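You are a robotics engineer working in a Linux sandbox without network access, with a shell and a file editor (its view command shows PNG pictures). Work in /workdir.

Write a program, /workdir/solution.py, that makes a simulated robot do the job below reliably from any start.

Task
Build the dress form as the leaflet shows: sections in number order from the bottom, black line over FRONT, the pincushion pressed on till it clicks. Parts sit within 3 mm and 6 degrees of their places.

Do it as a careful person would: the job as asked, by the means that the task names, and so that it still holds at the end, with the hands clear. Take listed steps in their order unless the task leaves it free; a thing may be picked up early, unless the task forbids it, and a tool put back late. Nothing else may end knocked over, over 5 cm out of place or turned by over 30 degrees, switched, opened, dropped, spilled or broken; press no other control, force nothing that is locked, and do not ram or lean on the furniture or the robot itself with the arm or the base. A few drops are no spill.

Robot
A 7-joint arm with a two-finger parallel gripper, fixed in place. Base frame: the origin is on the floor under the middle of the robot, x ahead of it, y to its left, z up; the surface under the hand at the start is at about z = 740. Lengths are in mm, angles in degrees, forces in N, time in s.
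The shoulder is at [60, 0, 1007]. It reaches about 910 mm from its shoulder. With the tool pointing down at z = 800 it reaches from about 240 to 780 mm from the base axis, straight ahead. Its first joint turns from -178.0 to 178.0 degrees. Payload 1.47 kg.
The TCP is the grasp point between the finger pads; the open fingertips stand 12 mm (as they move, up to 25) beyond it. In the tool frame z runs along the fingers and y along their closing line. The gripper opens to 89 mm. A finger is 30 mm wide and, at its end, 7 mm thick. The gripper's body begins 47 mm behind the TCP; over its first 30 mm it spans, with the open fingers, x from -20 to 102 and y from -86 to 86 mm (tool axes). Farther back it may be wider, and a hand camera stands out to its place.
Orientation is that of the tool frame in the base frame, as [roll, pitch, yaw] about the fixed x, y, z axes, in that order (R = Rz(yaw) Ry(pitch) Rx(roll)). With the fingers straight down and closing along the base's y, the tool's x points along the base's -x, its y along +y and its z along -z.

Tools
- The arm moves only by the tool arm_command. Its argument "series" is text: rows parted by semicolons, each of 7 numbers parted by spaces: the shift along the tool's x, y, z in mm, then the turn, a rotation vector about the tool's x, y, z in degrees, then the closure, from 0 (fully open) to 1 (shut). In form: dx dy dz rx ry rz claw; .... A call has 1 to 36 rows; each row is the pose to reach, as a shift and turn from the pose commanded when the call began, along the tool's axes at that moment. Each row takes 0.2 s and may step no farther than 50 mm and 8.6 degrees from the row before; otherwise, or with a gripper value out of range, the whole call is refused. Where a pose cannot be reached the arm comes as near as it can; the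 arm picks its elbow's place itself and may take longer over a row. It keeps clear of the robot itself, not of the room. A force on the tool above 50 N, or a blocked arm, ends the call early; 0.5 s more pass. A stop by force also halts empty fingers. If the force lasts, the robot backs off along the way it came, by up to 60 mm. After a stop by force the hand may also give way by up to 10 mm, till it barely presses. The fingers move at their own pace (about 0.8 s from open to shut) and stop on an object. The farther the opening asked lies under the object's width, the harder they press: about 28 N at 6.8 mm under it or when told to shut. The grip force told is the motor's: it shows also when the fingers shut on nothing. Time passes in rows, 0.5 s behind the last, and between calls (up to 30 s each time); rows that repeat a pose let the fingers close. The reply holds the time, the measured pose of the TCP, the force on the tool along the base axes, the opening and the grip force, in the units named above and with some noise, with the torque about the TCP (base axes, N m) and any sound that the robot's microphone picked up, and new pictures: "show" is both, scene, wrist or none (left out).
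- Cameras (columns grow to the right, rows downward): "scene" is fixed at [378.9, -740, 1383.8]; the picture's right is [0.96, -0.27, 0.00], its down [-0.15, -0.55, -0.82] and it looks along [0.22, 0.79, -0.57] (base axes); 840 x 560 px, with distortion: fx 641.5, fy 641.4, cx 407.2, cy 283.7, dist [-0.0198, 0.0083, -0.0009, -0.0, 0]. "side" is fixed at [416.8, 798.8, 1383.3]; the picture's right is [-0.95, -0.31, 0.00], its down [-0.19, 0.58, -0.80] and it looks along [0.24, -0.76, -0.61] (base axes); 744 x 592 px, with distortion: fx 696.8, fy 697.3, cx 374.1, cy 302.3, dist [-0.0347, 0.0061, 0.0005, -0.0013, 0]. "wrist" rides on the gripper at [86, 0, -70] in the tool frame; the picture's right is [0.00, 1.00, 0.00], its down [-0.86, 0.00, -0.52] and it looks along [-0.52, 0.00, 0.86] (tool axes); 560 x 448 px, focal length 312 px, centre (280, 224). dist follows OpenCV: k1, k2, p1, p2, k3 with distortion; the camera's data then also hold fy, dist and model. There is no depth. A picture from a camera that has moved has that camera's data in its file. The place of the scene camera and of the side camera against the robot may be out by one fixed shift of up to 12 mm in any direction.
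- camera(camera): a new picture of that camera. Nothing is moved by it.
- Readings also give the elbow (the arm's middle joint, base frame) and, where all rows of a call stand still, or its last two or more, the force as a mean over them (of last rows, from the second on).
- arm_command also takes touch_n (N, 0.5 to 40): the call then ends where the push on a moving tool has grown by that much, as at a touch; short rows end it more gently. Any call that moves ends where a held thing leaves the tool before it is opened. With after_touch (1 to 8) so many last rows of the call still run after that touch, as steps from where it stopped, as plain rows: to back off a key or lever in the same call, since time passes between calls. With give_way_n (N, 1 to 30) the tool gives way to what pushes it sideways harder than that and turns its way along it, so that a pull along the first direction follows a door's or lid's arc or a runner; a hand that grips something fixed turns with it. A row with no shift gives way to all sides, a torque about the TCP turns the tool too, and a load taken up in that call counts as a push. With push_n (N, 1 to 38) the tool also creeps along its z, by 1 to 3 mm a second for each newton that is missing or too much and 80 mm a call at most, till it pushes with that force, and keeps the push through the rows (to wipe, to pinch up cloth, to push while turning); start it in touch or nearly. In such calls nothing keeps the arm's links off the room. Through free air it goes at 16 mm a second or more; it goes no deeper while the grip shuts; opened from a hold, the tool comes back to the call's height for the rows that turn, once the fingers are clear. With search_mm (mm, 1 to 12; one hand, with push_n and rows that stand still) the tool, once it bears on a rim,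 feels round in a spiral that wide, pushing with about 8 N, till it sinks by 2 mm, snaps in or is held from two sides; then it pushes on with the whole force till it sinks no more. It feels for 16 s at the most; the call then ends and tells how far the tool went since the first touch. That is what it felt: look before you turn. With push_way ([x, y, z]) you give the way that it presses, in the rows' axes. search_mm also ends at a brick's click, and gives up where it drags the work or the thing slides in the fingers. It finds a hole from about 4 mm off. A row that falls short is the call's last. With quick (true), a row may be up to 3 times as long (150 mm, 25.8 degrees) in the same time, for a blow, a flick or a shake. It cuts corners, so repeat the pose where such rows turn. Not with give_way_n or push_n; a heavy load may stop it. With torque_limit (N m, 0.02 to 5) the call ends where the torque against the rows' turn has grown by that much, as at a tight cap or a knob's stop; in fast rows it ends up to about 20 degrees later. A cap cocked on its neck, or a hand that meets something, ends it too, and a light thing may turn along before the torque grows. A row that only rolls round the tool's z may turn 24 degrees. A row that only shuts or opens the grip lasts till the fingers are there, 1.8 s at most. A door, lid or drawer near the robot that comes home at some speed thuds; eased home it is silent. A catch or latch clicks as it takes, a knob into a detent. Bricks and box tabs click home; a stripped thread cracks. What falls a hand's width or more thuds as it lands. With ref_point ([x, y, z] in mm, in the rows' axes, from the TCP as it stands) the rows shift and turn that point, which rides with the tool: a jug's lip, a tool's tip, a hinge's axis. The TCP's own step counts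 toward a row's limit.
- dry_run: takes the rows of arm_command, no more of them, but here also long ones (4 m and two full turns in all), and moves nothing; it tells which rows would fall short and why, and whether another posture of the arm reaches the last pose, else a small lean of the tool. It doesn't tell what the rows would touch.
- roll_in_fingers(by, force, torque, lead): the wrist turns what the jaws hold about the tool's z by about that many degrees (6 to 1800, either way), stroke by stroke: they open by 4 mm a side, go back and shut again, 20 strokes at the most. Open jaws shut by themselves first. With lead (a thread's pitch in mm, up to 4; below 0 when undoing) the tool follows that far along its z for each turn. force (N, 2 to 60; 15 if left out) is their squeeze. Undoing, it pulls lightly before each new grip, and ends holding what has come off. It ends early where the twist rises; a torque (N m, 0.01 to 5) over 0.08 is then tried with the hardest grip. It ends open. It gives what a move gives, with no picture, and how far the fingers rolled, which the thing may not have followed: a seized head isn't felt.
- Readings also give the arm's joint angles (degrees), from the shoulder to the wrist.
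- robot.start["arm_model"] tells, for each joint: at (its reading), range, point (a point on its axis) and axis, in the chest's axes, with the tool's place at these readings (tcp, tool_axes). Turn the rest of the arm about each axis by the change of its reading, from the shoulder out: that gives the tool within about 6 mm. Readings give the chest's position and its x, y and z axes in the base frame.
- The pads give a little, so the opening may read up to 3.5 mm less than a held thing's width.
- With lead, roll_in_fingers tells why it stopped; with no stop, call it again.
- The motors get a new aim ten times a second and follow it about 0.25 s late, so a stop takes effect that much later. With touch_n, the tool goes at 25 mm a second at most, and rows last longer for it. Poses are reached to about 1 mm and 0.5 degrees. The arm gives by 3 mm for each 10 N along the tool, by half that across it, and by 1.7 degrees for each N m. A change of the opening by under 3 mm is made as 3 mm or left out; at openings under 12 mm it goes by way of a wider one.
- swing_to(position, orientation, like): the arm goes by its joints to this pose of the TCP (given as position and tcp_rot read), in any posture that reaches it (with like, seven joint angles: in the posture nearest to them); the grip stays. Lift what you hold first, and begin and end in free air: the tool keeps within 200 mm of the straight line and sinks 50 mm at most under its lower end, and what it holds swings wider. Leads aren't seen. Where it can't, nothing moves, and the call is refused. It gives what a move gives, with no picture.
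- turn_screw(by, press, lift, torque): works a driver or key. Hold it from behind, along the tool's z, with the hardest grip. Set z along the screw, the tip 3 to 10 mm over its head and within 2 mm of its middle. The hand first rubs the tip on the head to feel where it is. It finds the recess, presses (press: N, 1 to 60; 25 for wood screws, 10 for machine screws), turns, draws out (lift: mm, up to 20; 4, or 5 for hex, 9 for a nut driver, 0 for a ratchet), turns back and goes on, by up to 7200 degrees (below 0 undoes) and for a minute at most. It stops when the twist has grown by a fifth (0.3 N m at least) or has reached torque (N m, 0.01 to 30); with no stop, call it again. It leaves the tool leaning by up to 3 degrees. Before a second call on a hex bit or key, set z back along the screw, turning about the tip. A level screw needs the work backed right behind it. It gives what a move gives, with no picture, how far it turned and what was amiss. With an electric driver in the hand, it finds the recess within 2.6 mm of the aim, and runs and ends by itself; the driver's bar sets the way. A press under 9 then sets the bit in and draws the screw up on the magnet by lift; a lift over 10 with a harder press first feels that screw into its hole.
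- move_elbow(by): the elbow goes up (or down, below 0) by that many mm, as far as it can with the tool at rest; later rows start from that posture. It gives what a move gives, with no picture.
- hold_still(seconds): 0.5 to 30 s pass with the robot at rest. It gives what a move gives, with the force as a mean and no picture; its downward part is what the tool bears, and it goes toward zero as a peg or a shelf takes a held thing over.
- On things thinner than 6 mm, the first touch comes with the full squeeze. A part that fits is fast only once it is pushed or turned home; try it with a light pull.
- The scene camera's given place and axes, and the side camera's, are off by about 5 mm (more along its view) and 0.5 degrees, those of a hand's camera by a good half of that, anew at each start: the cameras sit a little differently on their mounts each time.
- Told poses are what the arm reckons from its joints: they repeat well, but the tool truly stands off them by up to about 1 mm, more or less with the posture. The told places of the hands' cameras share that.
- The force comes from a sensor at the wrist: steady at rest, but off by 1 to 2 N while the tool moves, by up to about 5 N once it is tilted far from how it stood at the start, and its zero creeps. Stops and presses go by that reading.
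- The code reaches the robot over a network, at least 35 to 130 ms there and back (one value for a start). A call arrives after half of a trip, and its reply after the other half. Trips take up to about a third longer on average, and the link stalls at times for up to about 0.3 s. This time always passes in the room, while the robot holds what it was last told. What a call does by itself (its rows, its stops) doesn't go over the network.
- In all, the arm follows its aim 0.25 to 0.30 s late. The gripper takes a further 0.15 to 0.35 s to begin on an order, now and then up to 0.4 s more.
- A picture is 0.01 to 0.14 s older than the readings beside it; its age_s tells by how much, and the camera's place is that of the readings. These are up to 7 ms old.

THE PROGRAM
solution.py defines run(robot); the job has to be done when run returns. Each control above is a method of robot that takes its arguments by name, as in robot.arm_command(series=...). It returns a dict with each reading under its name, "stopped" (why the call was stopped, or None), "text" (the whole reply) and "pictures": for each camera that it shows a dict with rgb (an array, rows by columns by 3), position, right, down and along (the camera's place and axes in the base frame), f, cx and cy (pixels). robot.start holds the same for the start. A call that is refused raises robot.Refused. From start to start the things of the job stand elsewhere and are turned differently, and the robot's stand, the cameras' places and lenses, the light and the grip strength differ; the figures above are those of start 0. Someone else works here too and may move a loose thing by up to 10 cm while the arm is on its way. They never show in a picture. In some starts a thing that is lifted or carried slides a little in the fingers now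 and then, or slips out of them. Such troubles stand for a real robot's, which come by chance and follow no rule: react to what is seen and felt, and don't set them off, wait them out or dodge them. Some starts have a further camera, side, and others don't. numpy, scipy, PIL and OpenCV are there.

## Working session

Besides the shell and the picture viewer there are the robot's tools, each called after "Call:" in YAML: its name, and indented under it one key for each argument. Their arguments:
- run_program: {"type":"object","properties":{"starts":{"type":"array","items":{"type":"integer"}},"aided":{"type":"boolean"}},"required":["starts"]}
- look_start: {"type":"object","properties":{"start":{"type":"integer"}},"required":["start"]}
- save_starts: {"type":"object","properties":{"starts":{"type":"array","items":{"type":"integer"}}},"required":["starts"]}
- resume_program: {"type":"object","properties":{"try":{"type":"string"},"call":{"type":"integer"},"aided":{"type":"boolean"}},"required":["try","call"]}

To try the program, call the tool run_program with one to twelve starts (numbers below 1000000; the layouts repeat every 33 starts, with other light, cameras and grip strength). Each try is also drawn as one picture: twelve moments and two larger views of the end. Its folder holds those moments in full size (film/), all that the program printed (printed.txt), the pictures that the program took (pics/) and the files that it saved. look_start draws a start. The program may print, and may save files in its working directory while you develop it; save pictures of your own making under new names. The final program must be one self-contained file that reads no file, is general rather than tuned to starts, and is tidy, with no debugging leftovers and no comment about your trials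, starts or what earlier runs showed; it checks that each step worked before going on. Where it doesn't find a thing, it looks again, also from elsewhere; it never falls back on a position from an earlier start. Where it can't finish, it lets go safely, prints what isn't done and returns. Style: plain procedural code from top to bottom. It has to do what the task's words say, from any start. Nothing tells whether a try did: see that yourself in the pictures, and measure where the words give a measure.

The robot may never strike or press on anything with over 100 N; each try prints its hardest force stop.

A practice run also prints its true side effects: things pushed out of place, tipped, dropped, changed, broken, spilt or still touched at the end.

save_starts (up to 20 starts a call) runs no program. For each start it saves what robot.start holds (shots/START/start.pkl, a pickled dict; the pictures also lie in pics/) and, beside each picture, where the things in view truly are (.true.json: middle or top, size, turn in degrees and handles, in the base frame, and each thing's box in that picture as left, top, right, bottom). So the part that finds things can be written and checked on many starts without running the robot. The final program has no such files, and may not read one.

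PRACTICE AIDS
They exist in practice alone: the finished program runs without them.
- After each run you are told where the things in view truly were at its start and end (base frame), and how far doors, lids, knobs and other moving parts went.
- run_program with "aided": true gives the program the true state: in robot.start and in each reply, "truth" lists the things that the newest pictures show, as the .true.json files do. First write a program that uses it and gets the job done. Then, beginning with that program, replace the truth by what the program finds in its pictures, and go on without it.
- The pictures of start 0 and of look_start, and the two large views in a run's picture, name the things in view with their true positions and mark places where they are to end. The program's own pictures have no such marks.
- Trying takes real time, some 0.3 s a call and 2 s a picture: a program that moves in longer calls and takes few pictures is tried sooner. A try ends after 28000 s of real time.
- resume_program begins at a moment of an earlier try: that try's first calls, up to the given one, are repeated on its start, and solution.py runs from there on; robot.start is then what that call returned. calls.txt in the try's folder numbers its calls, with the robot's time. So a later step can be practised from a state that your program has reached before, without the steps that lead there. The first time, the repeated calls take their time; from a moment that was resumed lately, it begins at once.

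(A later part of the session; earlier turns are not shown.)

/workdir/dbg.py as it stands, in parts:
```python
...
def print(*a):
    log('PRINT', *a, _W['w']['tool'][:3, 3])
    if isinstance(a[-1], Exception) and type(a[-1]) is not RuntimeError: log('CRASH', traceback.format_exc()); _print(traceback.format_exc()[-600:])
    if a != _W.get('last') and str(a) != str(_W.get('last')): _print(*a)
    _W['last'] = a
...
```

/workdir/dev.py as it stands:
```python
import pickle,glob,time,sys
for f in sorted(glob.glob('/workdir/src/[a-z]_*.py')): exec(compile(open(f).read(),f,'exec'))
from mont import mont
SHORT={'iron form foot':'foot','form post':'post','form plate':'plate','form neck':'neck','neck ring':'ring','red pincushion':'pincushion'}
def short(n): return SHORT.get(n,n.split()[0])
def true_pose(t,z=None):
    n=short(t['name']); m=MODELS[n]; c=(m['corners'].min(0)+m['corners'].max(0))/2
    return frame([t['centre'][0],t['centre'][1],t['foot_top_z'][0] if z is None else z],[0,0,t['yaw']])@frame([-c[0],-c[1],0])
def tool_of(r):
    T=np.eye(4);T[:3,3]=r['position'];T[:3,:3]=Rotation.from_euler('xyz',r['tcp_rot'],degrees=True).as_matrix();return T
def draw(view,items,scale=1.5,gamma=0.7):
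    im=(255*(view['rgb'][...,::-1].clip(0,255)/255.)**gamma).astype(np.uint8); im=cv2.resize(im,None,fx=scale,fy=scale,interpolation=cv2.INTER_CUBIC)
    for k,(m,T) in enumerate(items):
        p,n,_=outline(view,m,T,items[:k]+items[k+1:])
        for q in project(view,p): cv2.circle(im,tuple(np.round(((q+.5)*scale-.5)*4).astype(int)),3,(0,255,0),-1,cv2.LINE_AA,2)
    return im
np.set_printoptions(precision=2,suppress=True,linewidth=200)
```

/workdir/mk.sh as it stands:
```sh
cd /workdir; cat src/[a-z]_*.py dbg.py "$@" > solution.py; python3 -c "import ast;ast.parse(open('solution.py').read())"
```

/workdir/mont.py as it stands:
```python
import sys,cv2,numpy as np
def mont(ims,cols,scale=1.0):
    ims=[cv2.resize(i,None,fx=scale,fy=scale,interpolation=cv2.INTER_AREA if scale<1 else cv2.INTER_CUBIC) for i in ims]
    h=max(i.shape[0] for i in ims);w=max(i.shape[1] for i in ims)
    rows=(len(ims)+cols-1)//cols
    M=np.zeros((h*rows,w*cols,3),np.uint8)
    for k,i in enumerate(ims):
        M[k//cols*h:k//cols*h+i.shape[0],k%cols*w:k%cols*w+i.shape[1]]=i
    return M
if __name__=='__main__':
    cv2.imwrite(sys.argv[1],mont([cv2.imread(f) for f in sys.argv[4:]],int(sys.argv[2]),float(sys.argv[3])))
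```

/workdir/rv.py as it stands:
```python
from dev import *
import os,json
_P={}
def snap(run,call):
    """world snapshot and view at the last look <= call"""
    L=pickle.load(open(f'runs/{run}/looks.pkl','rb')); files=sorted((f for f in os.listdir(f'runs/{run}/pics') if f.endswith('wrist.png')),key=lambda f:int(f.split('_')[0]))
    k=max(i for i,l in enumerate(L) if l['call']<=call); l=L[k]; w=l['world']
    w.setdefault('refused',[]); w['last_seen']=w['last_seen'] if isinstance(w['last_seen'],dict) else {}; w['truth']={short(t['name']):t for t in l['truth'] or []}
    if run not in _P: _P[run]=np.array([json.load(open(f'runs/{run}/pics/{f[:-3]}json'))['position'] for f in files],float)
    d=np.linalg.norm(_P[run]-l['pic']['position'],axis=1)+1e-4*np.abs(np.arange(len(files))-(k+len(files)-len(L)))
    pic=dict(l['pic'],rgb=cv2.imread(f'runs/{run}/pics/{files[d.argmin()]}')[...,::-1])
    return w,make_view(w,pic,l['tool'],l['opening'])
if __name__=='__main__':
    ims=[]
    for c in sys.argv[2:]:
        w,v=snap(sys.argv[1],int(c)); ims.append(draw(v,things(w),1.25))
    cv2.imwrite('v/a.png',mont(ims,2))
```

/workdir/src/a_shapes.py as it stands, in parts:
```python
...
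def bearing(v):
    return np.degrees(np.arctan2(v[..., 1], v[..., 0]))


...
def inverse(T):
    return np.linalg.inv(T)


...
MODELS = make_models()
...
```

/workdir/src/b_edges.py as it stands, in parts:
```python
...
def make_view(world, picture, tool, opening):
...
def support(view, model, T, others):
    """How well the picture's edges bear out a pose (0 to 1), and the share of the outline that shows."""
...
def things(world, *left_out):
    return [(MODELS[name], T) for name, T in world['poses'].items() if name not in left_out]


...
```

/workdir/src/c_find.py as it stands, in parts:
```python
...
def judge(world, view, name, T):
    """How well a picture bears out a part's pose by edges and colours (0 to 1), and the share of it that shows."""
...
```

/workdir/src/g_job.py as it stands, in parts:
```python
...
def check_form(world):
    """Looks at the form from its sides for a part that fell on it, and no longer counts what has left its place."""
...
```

Call:
run_program:
  starts: [20,21,22,23,24,25]
  aided: false

```text
start 20: the program ran to its end; ended at 947 s after 706 calls; force stops 0; side effects: none; picture: runs/032_start20/film.png
truly, at the start (base frame, mm): iron form foot middle [484.0, -72.0, 755.0], turned 91.0 degrees; form post middle [647.0, -44.0, 774.0], turned 130.0 degrees; form plate middle [515.0, 74.0, 753.0], turned -79.0 degrees; seat section middle [612.0, -182.0, 751.0], turned -57.0 degrees; hip section middle [617.0, 244.0, 751.0], turned -97.0 degrees; haunch section middle [535.0, -371.0, 751.0], turned -80.0 degrees; belly section middle [604.0, 35.0, 751.0], turned -87.0 degrees; waist section middle [709.0, -214.0, 751.0], turned -68.0 degrees; midriff section middle [463.0, -202.0, 751.0], turned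 -123.0 degrees; rib section middle [731.0, 242.0, 751.0], turned -114.0 degrees; bust section middle [670.0, -346.0, 751.0], turned -82.0 degrees; chest section middle [459.0, 207.0, 751.0], turned -96.0 degrees; shoulder section middle [706.0, 46.0, 751.0], turned -114.0 degrees; form neck middle [349.0, -163.0, 759.0], turned 120.0 degrees; neck ring middle [382.0, 13.0, 744.0], turned -35.0 degrees; red pincushion middle [708.0, -95.0, 754.0], turned 100.0 degrees
truly, at the end (base frame, mm): iron form foot middle [484.0, -72.0, 755.0], turned 91.0 degrees; form post middle [484.0, -72.0, 786.0], turned -179.0 degrees; form plate middle [484.0, -72.0, 819.0], turned -90.0 degrees; seat section middle [482.0, -72.0, 837.0], turned 91.0 degrees; hip section middle [481.0, -72.0, 854.0], turned 90.0 degrees; haunch section middle [481.0, -72.0, 871.0], turned 91.0 degrees; belly section middle [483.0, -72.0, 888.0], turned 91.0 degrees; waist section middle [484.0, -72.0, 905.0], turned 91.0 degrees; midriff section middle [486.0, -72.0, 922.0], turned 91.0 degrees; rib section middle [489.0, -72.0, 939.0], turned 91.0 degrees; bust section middle [488.0, -72.0, 956.0], turned 91.0 degrees; chest section middle [487.0, -72.0, 973.0], turned 91.0 degrees; shoulder section middle [484.0, -72.0, 990.0], turned 91.0 degrees; form neck middle [484.0, -72.0, 1014.0], turned 91.0 degrees; neck ring middle [484.0, -71.0, 1020.0], turned 48.0 degrees; red pincushion middle [484.0, -72.0, 1038.0], turned -160.0 degrees
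The dress form is built, and the pincushion has clicked home.

start 21: the program ran to its end; ended at 1375 s after 783 calls; force stops 0; side effects: none; picture: runs/032_start21/film.png
truly, at the start (base frame, mm): iron form foot middle [480.0, -129.0, 755.0], turned 174.0 degrees; form post middle [367.0, -466.0, 774.0], turned 56.0 degrees; form plate middle [512.0, 157.0, 753.0], turned -5.0 degrees; seat section middle [601.0, -376.0, 751.0], turned 178.0 degrees; hip section middle [627.0, 55.0, 751.0], turned -102.0 degrees; haunch section middle [527.0, -498.0, 751.0], turned -73.0 degrees; belly section middle [615.0, -144.0, 751.0], turned 5.0 degrees; waist section middle [714.0, -369.0, 751.0], turned -69.0 degrees; midriff section middle [390.0, -321.0, 751.0], turned 74.0 degrees; rib section middle [775.0, 53.0, 751.0], turned -61.0 degrees; bust section middle [730.0, -481.0, 751.0], turned -71.0 degrees; chest section middle [391.0, 49.0, 751.0], turned -81.0 degrees; shoulder section middle [707.0, -107.0, 751.0], turned -89.0 degrees; form neck middle [598.0, -610.0, 759.0], turned 129.0 degrees; neck ring middle [521.0, -254.0, 744.0], turned -169.0 degrees; red pincushion middle [653.0, -288.0, 754.0], turned -75.0 degrees
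truly, at the end (base frame, mm): iron form foot middle [480.0, -129.0, 755.0], turned 174.0 degrees; form post middle [480.0, -129.0, 786.0], turned 174.0 degrees; form plate middle [481.0, -129.0, 819.0], turned -6.0 degrees; seat section middle [480.0, -131.0, 837.0], turned 174.0 degrees; hip section middle [480.0, -131.0, 854.0], turned 174.0 degrees; haunch section middle [480.0, -131.0, 871.0], turned 174.0 degrees; belly section middle [480.0, -130.0, 888.0], turned 174.0 degrees; waist section middle [480.0, -128.0, 905.0], turned 174.0 degrees; midriff section middle [390.0, -321.0, 751.0], turned 74.0 degrees; rib section middle [775.0, 53.0, 751.0], turned -61.0 degrees; bust section middle [500.0, 301.0, 751.0], turned 62.0 degrees; chest section middle [391.0, 49.0, 751.0], turned -81.0 degrees; shoulder section middle [707.0, -107.0, 751.0], turned -89.0 degrees; form neck middle [598.0, -610.0, 759.0], turned 129.0 degrees; neck ring middle [500.0, 59.0, 744.0], turned -135.0 degrees; red pincushion middle [541.0, 421.0, 754.0], turned -165.0 degrees
The neck is not where it was.
Trouble: the neck has been moved
The neck is not where it was.
Trouble: the neck has been moved
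Trouble: the neck cannot be taken where it lies
Trouble: the fingers did not close on the waist as they should
Trouble: something is in the way under the pincushion
Trouble: something is in the way under the pincushion
Trouble: something is in the way under the pincushion
The plate is not where it was.
Trouble: something is in the way under the pincushion
Trouble: the pincushion has shifted in the fingers
Trouble: something is in the way under the pincushion
The pincushion is not where it was.
Trouble: the pincushion has been moved
The pincushion is not where it was.
Trouble: the pincushion has been moved
The pincushion is not where it was.
The pincushion is not where it was.
Trouble: something is in the way under the bust
Trouble: the neck cannot be taken where it lies
Trouble: the neck cannot be taken where it lies
Trouble: the neck cannot be taken where it lies
Trouble: the neck cannot be taken where it lies
Trouble: the neck cannot be taken where it lies
Trouble: the neck cannot be taken where it lies
The neck is not where it was.
Trouble: the neck has been moved
The neck is not where it was.
Trouble: the neck has been moved
The neck is not where it was.
Trouble: the neck has been moved
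The neck is not where it was.
Trouble: the neck has been moved
The neck is not where it was.
Trouble: the neck has been moved
The neck is not where it was.
Trouble: the neck has been moved
The neck is not where it was.
Trouble: the neck has been moved
The neck is not where it was.
Trouble: the neck has been moved
Not done: midriff, rib, bust, chest, shoulder, neck, ring, pincushion

start 22: the program ran to its end; ended at 958 s after 709 calls; force stops 0; side effects: none; picture: runs/032_start22/film.png
truly, at the start (base frame, mm): iron form foot middle [497.0, -63.0, 755.0], turned -94.0 degrees; form post middle [739.0, 162.0, 774.0], turned 155.0 degrees; form plate middle [512.0, 98.0, 753.0], turned -138.0 degrees; seat section middle [600.0, -182.0, 751.0], turned -95.0 degrees; hip section middle [600.0, 250.0, 751.0], turned -97.0 degrees; haunch section middle [508.0, -321.0, 751.0], turned -97.0 degrees; belly section middle [610.0, -2.0, 751.0], turned -76.0 degrees; waist section middle [712.0, -174.0, 751.0], turned -87.0 degrees; midriff section middle [502.0, -196.0, 751.0], turned -75.0 degrees; rib section middle [740.0, 244.0, 751.0], turned -96.0 degrees; bust section middle [711.0, -359.0, 751.0], turned -89.0 degrees; chest section middle [440.0, 228.0, 751.0], turned 118.0 degrees; shoulder section middle [609.0, 127.0, 751.0], turned -93.0 degrees; form neck middle [621.0, -344.0, 759.0], turned 87.0 degrees; neck ring middle [406.0, -204.0, 744.0], turned 169.0 degrees; red pincushion middle [607.0, -98.0, 754.0], turned -99.0 degrees
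truly, at the end (base frame, mm): iron form foot middle [497.0, -63.0, 755.0], turned -94.0 degrees; form post middle [497.0, -63.0, 786.0], turned -4.0 degrees; form plate middle [498.0, -63.0, 819.0], turned 86.0 degrees; seat section middle [500.0, -63.0, 837.0], turned -94.0 degrees; hip section middle [501.0, -63.0, 854.0], turned -94.0 degrees; haunch section middle [501.0, -63.0, 871.0], turned -95.0 degrees; belly section middle [499.0, -63.0, 888.0], turned -95.0 degrees; waist section middle [497.0, -63.0, 905.0], turned -95.0 degrees; midriff section middle [496.0, -62.0, 922.0], turned -95.0 degrees; rib section middle [493.0, -62.0, 939.0], turned -95.0 degrees; bust section middle [493.0, -62.0, 956.0], turned -95.0 degrees; chest section middle [495.0, -63.0, 973.0], turned -95.0 degrees; shoulder section middle [497.0, -63.0, 990.0], turned -95.0 degrees; form neck middle [498.0, -63.0, 1014.0], turned -94.0 degrees; neck ring middle [498.0, -63.0, 1020.0], turned 132.0 degrees; red pincushion middle [497.0, -63.0, 1038.0], turned -95.0 degrees
The dress form is built, and the pincushion has clicked home.

start 23: the program ran to its end; ended at 1025 s after 749 calls; force stops 0; side effects: none; picture: runs/032_start23/film.png
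truly, at the start (base frame, mm): iron form foot middle [450.0, -181.0, 755.0], turned 2.0 degrees; form post middle [622.0, -114.0, 774.0], turned -171.0 degrees; form plate middle [502.0, -18.0, 753.0], turned -103.0 degrees; seat section middle [628.0, -191.0, 751.0], turned -106.0 degrees; hip section middle [703.0, 180.0, 751.0], turned -93.0 degrees; haunch section middle [474.0, -380.0, 751.0], turned -70.0 degrees; belly section middle [602.0, 82.0, 751.0], turned -90.0 degrees; waist section middle [737.0, -271.0, 751.0], turned -72.0 degrees; midriff section middle [545.0, -289.0, 751.0], turned -6.0 degrees; rib section middle [814.0, 168.0, 751.0], turned -91.0 degrees; bust section middle [741.0, -397.0, 751.0], turned -92.0 degrees; chest section middle [481.0, 185.0, 751.0], turned -101.0 degrees; shoulder section middle [754.0, 7.0, 751.0], turned -131.0 degrees; form neck middle [531.0, -484.0, 759.0], turned -127.0 degrees; neck ring middle [644.0, -27.0, 744.0], turned 129.0 degrees; red pincushion middle [746.0, -121.0, 754.0], turned 68.0 degrees
truly, at the end (base frame, mm): iron form foot middle [450.0, -181.0, 755.0], turned 2.0 degrees; form post middle [450.0, -181.0, 786.0], turned -177.0 degrees; form plate middle [450.0, -181.0, 819.0], turned 3.0 degrees; seat section middle [450.0, -179.0, 837.0], turned 3.0 degrees; hip section middle [449.0, -178.0, 854.0], turned 3.0 degrees; haunch section middle [450.0, -179.0, 871.0], turned 3.0 degrees; belly section middle [449.0, -180.0, 888.0], turned 3.0 degrees; waist section middle [450.0, -181.0, 905.0], turned 3.0 degrees; midriff section middle [450.0, -183.0, 922.0], turned 2.0 degrees; rib section middle [450.0, -186.0, 939.0], turned 2.0 degrees; bust section middle [450.0, -185.0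, 956.0], turned 3.0 degrees; chest section middle [450.0, -184.0, 973.0], turned 3.0 degrees; shoulder section middle [450.0, -181.0, 990.0], turned 4.0 degrees; form neck middle [450.0, -181.0, 1014.0], turned 4.0 degrees; neck ring middle [450.0, -182.0, 1020.0], turned 155.0 degrees; red pincushion middle [450.0, -182.0, 1038.0], turned 69.0 degrees
The dress form is built, and the pincushion has clicked home.

start 24: the program ran to its end; ended at 1671 s after 1057 calls; force stops 1, the hardest at 50 N; side effects: none; picture: runs/032_start24/film.png
truly, at the start (base frame, mm): iron form foot middle [545.0, -27.0, 755.0], turned 147.0 degrees; form post middle [706.0, 40.0, 774.0], turned -146.0 degrees; form plate middle [369.0, 118.0, 753.0], turned 54.0 degrees; seat section middle [676.0, -67.0, 751.0], turned -100.0 degrees; hip section middle [681.0, 283.0, 751.0], turned -97.0 degrees; haunch section middle [530.0, -297.0, 751.0], turned -66.0 degrees; belly section middle [674.0, 113.0, 751.0], turned -90.0 degrees; waist section middle [662.0, -168.0, 751.0], turned -95.0 degrees; midriff section middle [470.0, -152.0, 751.0], turned -85.0 degrees; rib section middle [764.0, 270.0, 751.0], turned -84.0 degrees; bust section middle [679.0, -325.0, 751.0], turned 99.0 degrees; chest section middle [591.0, 203.0, 751.0], turned -110.0 degrees; shoulder section middle [769.0, 56.0, 751.0], turned -78.0 degrees; form neck middle [872.0, -261.0, 759.0], turned -117.0 degrees; neck ring middle [484.0, 101.0, 744.0], turned 53.0 degrees; red pincushion middle [726.0, -150.0, 754.0], turned -162.0 degrees
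truly, at the end (base frame, mm): iron form foot middle [545.0, -27.0, 755.0], turned 147.0 degrees; form post middle [545.0, -27.0, 786.0], turned -33.0 degrees; form plate middle [545.0, -27.0, 819.0], turned -32.0 degrees; seat section middle [544.0, -29.0, 837.0], turned 148.0 degrees; hip section middle [543.0, -29.0, 854.0], turned 148.0 degrees; haunch section middle [543.0, -28.0, 871.0], turned 148.0 degrees; belly section middle [544.0, -27.0, 888.0], turned 148.0 degrees; waist section middle [545.0, -26.0, 905.0], turned 148.0 degrees; midriff section middle [546.0, -25.0, 922.0], turned 147.0 degrees; rib section middle [548.0, -23.0, 939.0], turned 148.0 degrees; bust section middle [547.0, -24.0, 956.0], turned 148.0 degrees; chest section middle [546.0, -25.0, 973.0], turned 148.0 degrees; shoulder section middle [545.0, -27.0, 990.0], turned 148.0 degrees; form neck middle [476.0, -345.0, 759.0], turned -127.0 degrees; neck ring middle [484.0, 101.0, 744.0], turned 53.0 degrees; red pincushion middle [400.0, -260.0, 754.0], turned 177.0 degrees
The belly is not where it was.
Trouble: the belly has been moved
Trouble: the neck slipped out of the fingers
The shoulder is no longer in its place.
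Trouble: the shoulder has shifted in the fingers
Trouble: something is in the way under the shoulder
Trouble: something is in the way under the shoulder
The shoulder is not where it was.
The shoulder is not where it was.
Trouble: the shoulder has been moved
The shoulder is not where it was.
Trouble: the shoulder has been moved
The shoulder is not where it was.
Trouble: the shoulder has been moved
Trouble: something is in the way under the shoulder
Trouble: something is in the way under the shoulder
Trouble: something is in the way under the shoulder
Trouble: something is in the way under the shoulder
The shoulder is not where it was.
Trouble: the shoulder has been moved
The shoulder is not where it was.
Trouble: the shoulder has been moved
The shoulder is not where it was.
Trouble: the shoulder has been moved
The shoulder is not where it was.
Trouble: the shoulder has been moved
The shoulder is not where it was.
Trouble: the shoulder has been moved
The shoulder is not where it was.
Trouble: the shoulder has been moved
Trouble: something is in the way under the shoulder
The shoulder is not where it was.
Trouble: the shoulder has been moved
The shoulder is not where it was.
Trouble: the shoulder has been moved
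The shoulder is not where it was.
Trouble: the shoulder has been moved
The shoulder is not where it was.
Trouble: the shoulder has been moved
Trouble: the shoulder has shifted in the fingers
The shoulder is not where it was.
Trouble: there is no clear way for the arm
Trouble: something is in the way under the shoulder
Trouble: the shoulder slipped out of the fingers
The chest is no longer in its place.
The chest is not where it was.
The shoulder is not where it was.
Trouble: the chest has been moved
The chest is not where it was.
The shoulder is not where it was.
Trouble: the chest has been moved
Not done: neck, ring, pincushion

start 25: the program ran to its end; ended at 1098 s after 784 calls; force stops 0; side effects: none; picture: runs/032_start25/film.png
truly, at the start (base frame, mm): iron form foot middle [535.0, -24.0, 755.0], turned -89.0 degrees; form post middle [456.0, -130.0, 774.0], turned -46.0 degrees; form plate middle [470.0, 128.0, 753.0], turned -101.0 degrees; seat section middle [622.0, -178.0, 751.0], turned -96.0 degrees; hip section middle [608.0, 260.0, 751.0], turned -89.0 degrees; haunch section middle [477.0, -332.0, 751.0], turned -78.0 degrees; belly section middle [582.0, 163.0, 751.0], turned 14.0 degrees; waist section middle [731.0, -113.0, 751.0], turned -77.0 degrees; midriff section middle [528.0, -156.0, 751.0], turned 138.0 degrees; rib section middle [789.0, 237.0, 751.0], turned -28.0 degrees; bust section middle [696.0, -321.0, 751.0], turned -102.0 degrees; chest section middle [459.0, 289.0, 751.0], turned -43.0 degrees; shoulder section middle [701.0, 80.0, 751.0], turned -117.0 degrees; form neck middle [326.0, -95.0, 759.0], turned -125.0 degrees; neck ring middle [662.0, -22.0, 744.0], turned 164.0 degrees;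 red pincushion middle [721.0, -27.0, 754.0], turned -29.0 degrees
truly, at the end (base frame, mm): iron form foot middle [535.0, -24.0, 755.0], turned -89.0 degrees; form post middle [535.0, -24.0, 786.0], turned -89.0 degrees; form plate middle [535.0, -23.0, 819.0], turned 90.0 degrees; seat section middle [537.0, -23.0, 837.0], turned -89.0 degrees; hip section middle [537.0, -23.0, 854.0], turned -89.0 degrees; haunch section middle [537.0, -23.0, 871.0], turned -89.0 degrees; belly section middle [536.0, -23.0, 888.0], turned -89.0 degrees; waist section middle [535.0, -23.0, 905.0], turned -89.0 degrees; midriff section middle [533.0, -23.0, 922.0], turned -88.0 degrees; rib section middle [530.0, -23.0, 939.0], turned -88.0 degrees; bust section middle [531.0, -23.0, 956.0], turned -89.0 degrees; chest section middle [532.0, -23.0, 973.0], turned -89.0 degrees; shoulder section middle [534.0, -24.0, 990.0], turned -89.0 degrees; form neck middle [535.0, -24.0, 1014.0], turned -89.0 degrees; neck ring middle [534.0, -23.0, 1020.0], turned 100.0 degrees; red pincushion middle [534.0, -24.0, 1038.0], turned -59.0 degrees
Trouble: the rib slipped out of the fingers
The rib is not where it was.
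Trouble: the rib lies otherwise than planned for
The dress form is built, and the pincushion has clicked home.
```

View /workdir/runs/032_start21/film.png

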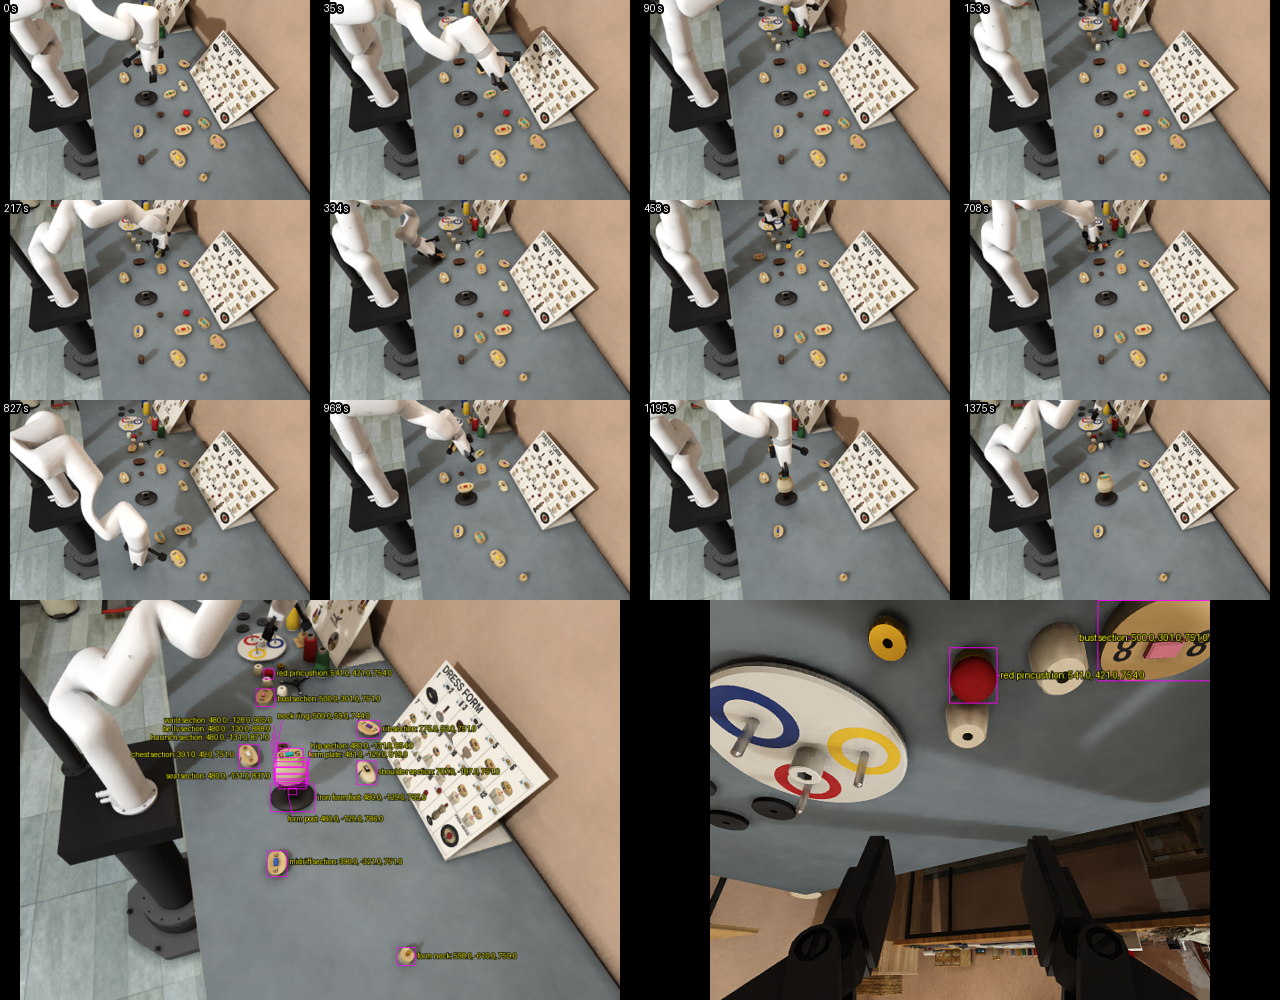

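```bash
cd /workdir; ls runs/032_start24; head -5 runs/032_start24/calls.txt | cut -c1-250; grep -n -i "stop\|force" runs/032_start24/calls.txt | head -5 | cut -c1-250; ls runs/032_start24/pics | wc -l; ls runs/032_start24/pics | head -4
```

```text
calls.txt
film
film.png
pics
printed.txt
solution.py
1 2.2 s swing_to
2 4.3 s swing_to
3 5.1 s arm_command
4 7.3 s swing_to
5 8.9 s arm_command
460
000_scene.json
000_scene.png
000_side.json
000_side.png
```

```bash
cd /workdir; cat > t23.py <<'EOF'
from dev import *
import os,re,json
seen={}
for d in sorted(glob.glob('runs/*_start*'))[::-1]:
    s=int(d.split('start')[1])%33
    if s in seen or not os.path.exists(d+'/looks.pkl'): continue
    L=pickle.load(open(d+'/looks.pkl','rb'))
    if not L or L[0]['call']>8: continue
    w=[l['world'] for l in L if l['world'].get('calibrated')]
    if not w or 'leaflet' not in w[0]['poses']: continue
    w=w[0]; P=np.array([T[:2,3] for n,T in w['poses'].items() if n!='leaflet']); lf=w['poses']['leaflet']
    seen[s]=1
    print(s,'leaf',lf[:2,3].round(),round(bearing(lf[:3,0]),1),'n',len(P),'foot',(w['poses']['foot'][:2,3]-lf[:2,3]).round(),'min',(P.min(0)-lf[:2,3]).round(),'max',(P.max(0)-lf[:2,3]).round())
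EOF
python3 t23.py | sort -n; ls shots | head -40 | tr '\n' ' '
```

```text
0 leaf [836.  33.] 0.1 n 16 foot [-345.  -21.] min [-360. -318.] max [ -1. 306.]
1 leaf [788.  -3.] -0.8 n 16 foot [-285.   -2.] min [-405. -325.] max [  4. 340.]
2 leaf [797. 128.] -0.5 n 16 foot [-374.  -69.] min [-438. -439.] max [-70. 238.]
3 leaf [839.  73.] -3.1 n 16 foot [-250.   26.] min [-411. -294.] max [ 21. 306.]
4 leaf [776. -43.] 3.2 n 16 foot [-244.   15.] min [-382. -274.] max [ 47. 320.]
5 leaf [792. -71.] 0.2 n 16 foot [-319.   -5.] min [-410. -241.] max [-38. 328.]
6 leaf [776.  25.] -4.6 n 16 foot [-252.   -9.] min [-430. -283.] max [ 33. 287.]
7 leaf [776.  96.] 0.6 n 16 foot [-236.  -17.] min [-417. -374.] max [ 85. 284.]
8 leaf [837.  29.] -0.1 n 16 foot [-318.    6.] min [-376. -273.] max [-10. 327.]
9 leaf [ 794. -112.] -0.1 n 16 foot [-241.  -17.] min [-370. -287.] max [-58. 294.]
10 leaf [783. -45.] -3.4 n 16 foot [-350. -102.] min [-396. -374.] max [ 31. 266.]
11 leaf [784. -73.] 1.4 n 16 foot [-247.  -12.] min [-383. -344.] max [-14. 300.]
12 leaf [828. -26.] 1.9 n 16 foot [-310.  -10.] min [-398. -381.] max [-13. 294.]
13 leaf [785. -56.] 1.1 n 16 foot [-287.   34.] min [-354. -273.] max [-31. 387.]
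14 leaf [ 798. -106.] -0.7 n 16 foot [-219.  117.] min [-422. -183.] max [ 24. 348.]
15 leaf [790.  16.] -0.6 n 16 foot [-181.  -19.] min [-388. -292.] max [-18. 325.]
16 leaf [789. -20.] -0.0 n 16 foot [-250.   -0.] min [-429. -376.] max [-65. 289.]
17 leaf [ 787. -124.] -0.2 n 16 foot [-345.  -23.] min [-345. -335.] max [-22. 281.]
18 leaf [779.  47.] 4.1 n 16 foot [-377.   -7.] min [-377. -250.] max [-53. 334.]
19 leaf [792. -61.] 1.0 n 16 foot [-200.   25.] min [-388. -366.] max [-24. 395.]
0 1 10 11 12 13 14 15 16 17 18 19 2 3 4 5 6 7 8 9 
```

View /workdir/runs/032_start24/film.png

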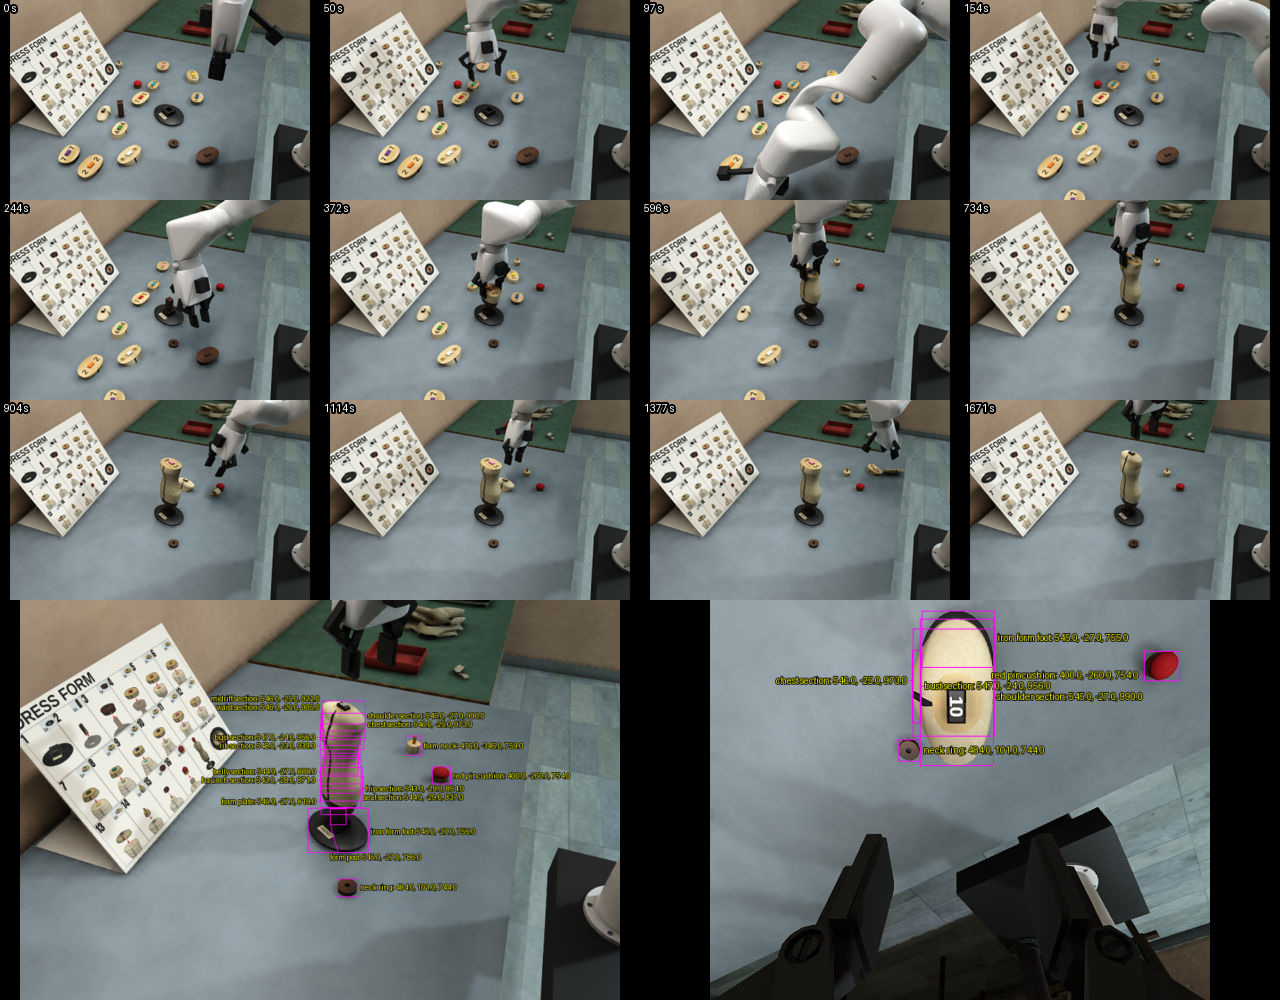

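```bash
cd /workdir; sh mk.sh
```

```text
(no output)
```

Call:
run_program:
  starts: [24]
  aided: true

```text
start 24: the program ran to its end; ended at 1025 s after 761 calls; force stops 0; side effects: none; picture: runs/033_start24/film.png
truly, at the start (base frame, mm): iron form foot middle [545.0, -27.0, 755.0], turned 147.0 degrees; form post middle [706.0, 40.0, 774.0], turned -146.0 degrees; form plate middle [369.0, 118.0, 753.0], turned 54.0 degrees; seat section middle [676.0, -67.0, 751.0], turned -100.0 degrees; hip section middle [681.0, 283.0, 751.0], turned -97.0 degrees; haunch section middle [530.0, -297.0, 751.0], turned -66.0 degrees; belly section middle [674.0, 113.0, 751.0], turned -90.0 degrees; waist section middle [662.0, -168.0, 751.0], turned -95.0 degrees; midriff section middle [470.0, -152.0, 751.0], turned -85.0 degrees; rib section middle [764.0, 270.0, 751.0], turned -84.0 degrees; bust section middle [679.0, -325.0, 751.0], turned 99.0 degrees; chest section middle [591.0, 203.0, 751.0], turned -110.0 degrees; shoulder section middle [769.0, 56.0, 751.0], turned -78.0 degrees; form neck middle [872.0, -261.0, 759.0], turned -117.0 degrees; neck ring middle [484.0, 101.0, 744.0], turned 53.0 degrees; red pincushion middle [726.0, -150.0, 754.0], turned -162.0 degrees
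truly, at the end (base frame, mm): iron form foot middle [545.0, -27.0, 755.0], turned 147.0 degrees; form post middle [545.0, -27.0, 786.0], turned -32.0 degrees; form plate middle [545.0, -27.0, 819.0], turned -32.0 degrees; seat section middle [544.0, -29.0, 837.0], turned 148.0 degrees; hip section middle [544.0, -29.0, 854.0], turned 148.0 degrees; haunch section middle [544.0, -29.0, 871.0], turned 148.0 degrees; belly section middle [544.0, -27.0, 888.0], turned 148.0 degrees; waist section middle [545.0, -26.0, 905.0], turned 148.0 degrees; midriff section middle [546.0, -25.0, 922.0], turned 148.0 degrees; rib section middle [548.0, -23.0, 939.0], turned 148.0 degrees; bust section middle [547.0, -24.0, 956.0], turned 148.0 degrees; chest section middle [546.0, -25.0, 973.0], turned 148.0 degrees; shoulder section middle [545.0, -27.0, 990.0], turned 148.0 degrees; form neck middle [545.0, -28.0, 1014.0], turned 148.0 degrees; neck ring middle [545.0, -27.0, 1020.0], turned -132.0 degrees; red pincushion middle [545.0, -27.0, 1038.0], turned -18.0 degrees
Trouble: the plate slipped out of the fingers
The dress form is built, and the pincushion has clicked home.
built 16 cpu 38
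```

```bash
cd /workdir/runs/032_start24; cat pics/100_wrist.json 2>/dev/null | head -c 600; echo; ls pics | sed -n '200,206p'; ls film; awk '$2>780 && $2<960' calls.txt | awk '{printf "%s:%s:%s ", $1,$2,substr($4,1,2)}' | fold -w 200
```

```text
388_wrist.png
392_wrist.json
392_wrist.png
397_wrist.json
397_wrist.png
405_wrist.json
405_wrist.png
00_0s.png
01_50s.png
02_97s.png
03_154s.png
04_244s.png
05_372s.png
06_596s.png
07_734s.png
08_904s.png
09_1114s.png
10_1377s.png
11_1671s.png
562:780.6:ar 563:781.4:ar 564:782.2:ar 565:782.9:ar 566:783.7:ar 567:784.5:ar 568:786.1:ar 569:788.1:ar 570:789.5:ar 571:790.3:ar 572:791.8:sw 573:794.1:sw 574:796.5:sw 575:797.3:ar 576:799.0:ar 577:8
00.3:sw 578:801.7:sw 579:802.4:ar 580:803.3:ar 581:804.3:ar 582:806.7:ar 583:807.4:ar 584:808.2:ar 585:809.0:ar 586:810.8:ar 587:812.0:ar 588:813.6:ar 589:814.4:ar 590:816.4:sw 591:818.0:sw 592:819.6:
sw 593:821.0:sw 594:821.8:ar 595:823.7:sw 596:825.6:sw 597:826.4:ar 598:831.7:sw 599:833.1:sw 600:833.9:ar 601:837.3:sw 602:838.6:sw 603:839.4:ar 604:841.7:sw 605:843.9:sw 606:844.7:ar 607:847.1:ar 60
8:849.2:sw 609:850.0:ar 610:851.3:ar 611:853.8:ar 612:854.6:ar 613:855.4:ar 614:856.2:ar 615:856.9:ar 616:857.7:ar 617:858.5:ar 618:860.1:ar 619:861.3:ar 620:862.7:ar 621:863.5:ar 622:865.4:sw 623:866
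.8:sw 624:867.6:ar 625:868.9:ar 626:870.1:sw 627:870.9:ar 628:873.7:ar 629:875.1:ar 630:875.9:ar 631:877.1:sw 632:877.9:ar 633:880.6:ar 634:882.0:ar 635:883.5:sw 636:891.3:ar 637:892.9:ar 638:894.9:ar
 639:896.1:sw 640:897.0:ar 641:899.2:sw 642:900.3:sw 643:901.1:ar 644:902.7:sw 645:904.3:sw 646:905.8:sw 647:906.6:ar 648:909.7:ar 649:911.6:sw 650:913.5:sw 651:915.3:sw 652:916.5:sw 653:917.3:ar 654:
918.4:ar 655:920.8:ar 656:921.6:ar 657:922.4:ar 658:923.1:ar 659:923.9:ar 660:925.7:ar 661:926.9:ar 662:928.5:ar 663:929.4:ar 664:931.1:sw 665:932.5:sw 666:933.8:sw 667:935.1:sw 668:936.2:sw 669:937.0
:ar 670:941.5:ar 671:943.7:ar 672:945.5:ar 673:947.5:ar 674:948.2:ar 675:950.3:sw 676:952.4:sw 677:953.2:ar 678:957.8:sw 679:958.6:ar 
```

```bash
cd /workdir; cat > pv.py <<'EOF'
import sys,os,cv2,json,numpy as np
from mont import mont
run,a,b=sys.argv[1],int(sys.argv[2]),int(sys.argv[3]); sc=float(sys.argv[4]) if len(sys.argv)>4 else 0.6
fs=sorted((int(f.split('_')[0]),f) for f in os.listdir(f'runs/{run}/pics') if f.endswith('wrist.png'))
ims=[]
for n,f in fs:
    if a<=n<=b:
        im=cv2.resize(cv2.imread(f'runs/{run}/pics/{f}'),None,fx=sc,fy=sc,interpolation=cv2.INTER_AREA); cv2.putText(im,str(n),(4,16),0,0.6,(0,255,255),2); ims.append(im)
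cv2.imwrite('v/a.png',mont(ims,int(1400/(560*sc)))); print(len(ims))
EOF
python3 pv.py 032_start24 568 656 0.5; cat runs/032_start24/pics/388_wrist.json | head -c 700
```

```text
16
{"position": [578.7, -48.6, 1024.7], "right": [-0.534, -0.8455, -0.0011], "down": [-0.7236, 0.4563, 0.5178], "along": [-0.4373, 0.2772, -0.8555], "f": 312.2, "cx": 280.0, "cy": 224.0, "age_s": 0.115}
```

View /workdir/v/a.png

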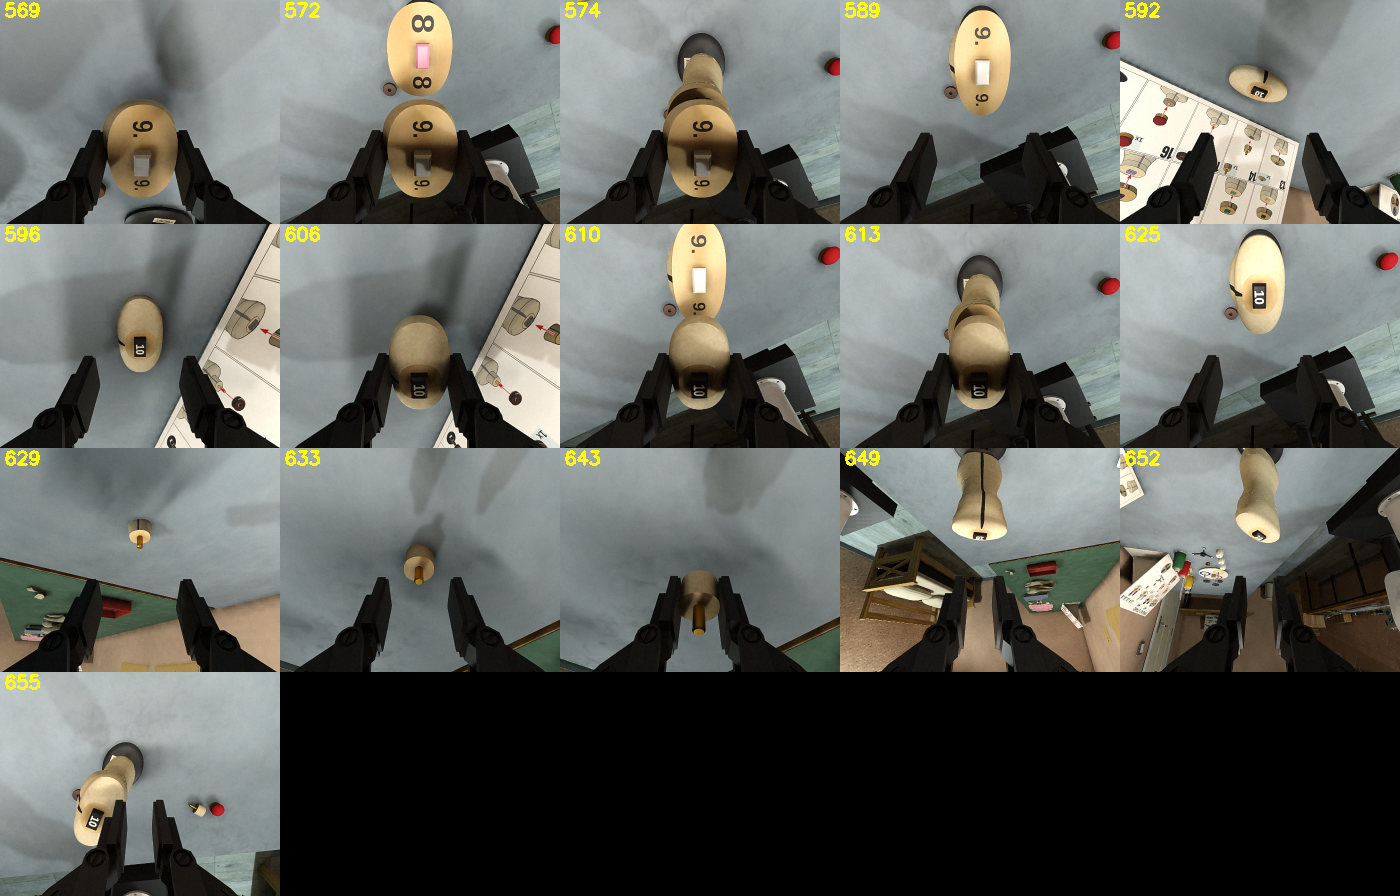

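```bash
cd /workdir; python3 pv.py 032_start24 656 790 0.5; cat > t24.py <<'EOF'
from rv import *
import dev
def log(*a): print('   ',*a)
dev.log=log
L=pickle.load(open('runs/033_start24/looks.pkl','rb'))
l=[l for l in L if l['world']['built']==13][0]; w=l['world']; w['poses'].pop('neck')
def told(p):
    T=np.eye(4); T[:3,:3]=np.array([p[k] for k in ('right','down','along')]).T; T[:3,3]=p['position']; return T
cam2tool=inverse(told(l['pic']))@l['tool']
def view_of(run,n,opening):
    p=json.load(open(f'runs/{run}/pics/{n:03d}_wrist.json')); p['rgb']=cv2.imread(f'runs/{run}/pics/{n:03d}_wrist.png')[...,::-1]
    return make_view(w,p,told(p)@cam2tool,opening)
if __name__=='__main__':
    views=[view_of('032_start24',n,22) for n in (649,652)]
    vs=iter(views); dev.look_at=lambda *a: next(vs)
    before=w['poses']['shoulder']
    print([ (judge(w,v,'shoulder',before),support(v,MODELS['shoulder'],before,things(w,'shoulder'))) for v in views])
    cv2.imwrite('v/b.png',mont([draw(v,things(w),1.25) for v in views],2))
    check_form(w); print(w['built'], inverse(before)@w['poses'].get('shoulder',np.eye(4)))
EOF
python3 t24.py
```

```text
32
[((np.float64(0.543794081348866), np.float64(1.0)), (np.float64(0.543794081348866), np.float64(1.0))), ((np.float64(0.546243177300093), np.float64(1.0)), (np.float64(0.546243177300093), np.float64(1.0)))]
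    form shoulder 0.6323165588965576 [0.14 0.06] 0.6159627706856771 [-0.27 -0.23] 0.43195394986416036
    ontop neck 0.0 -462.75
    check shoulder 0.6097816541864254 -68.75
The shoulder is no longer in its place.
    ontop shoulder 0.2873923127014438 32.25
    check chest 0.25914495642671176 655.0
    ontop chest 0.3399569121869394 677.5
The chest is no longer in its place.
    ontop chest 0.3399569121869394 677.5
11 [[  -0.83    0.55    0.    469.86]
 [  -0.55   -0.83    0.    278.37]
 [   0.      0.      1.   -978.97]
 [   0.      0.      0.      1.  ]]
```

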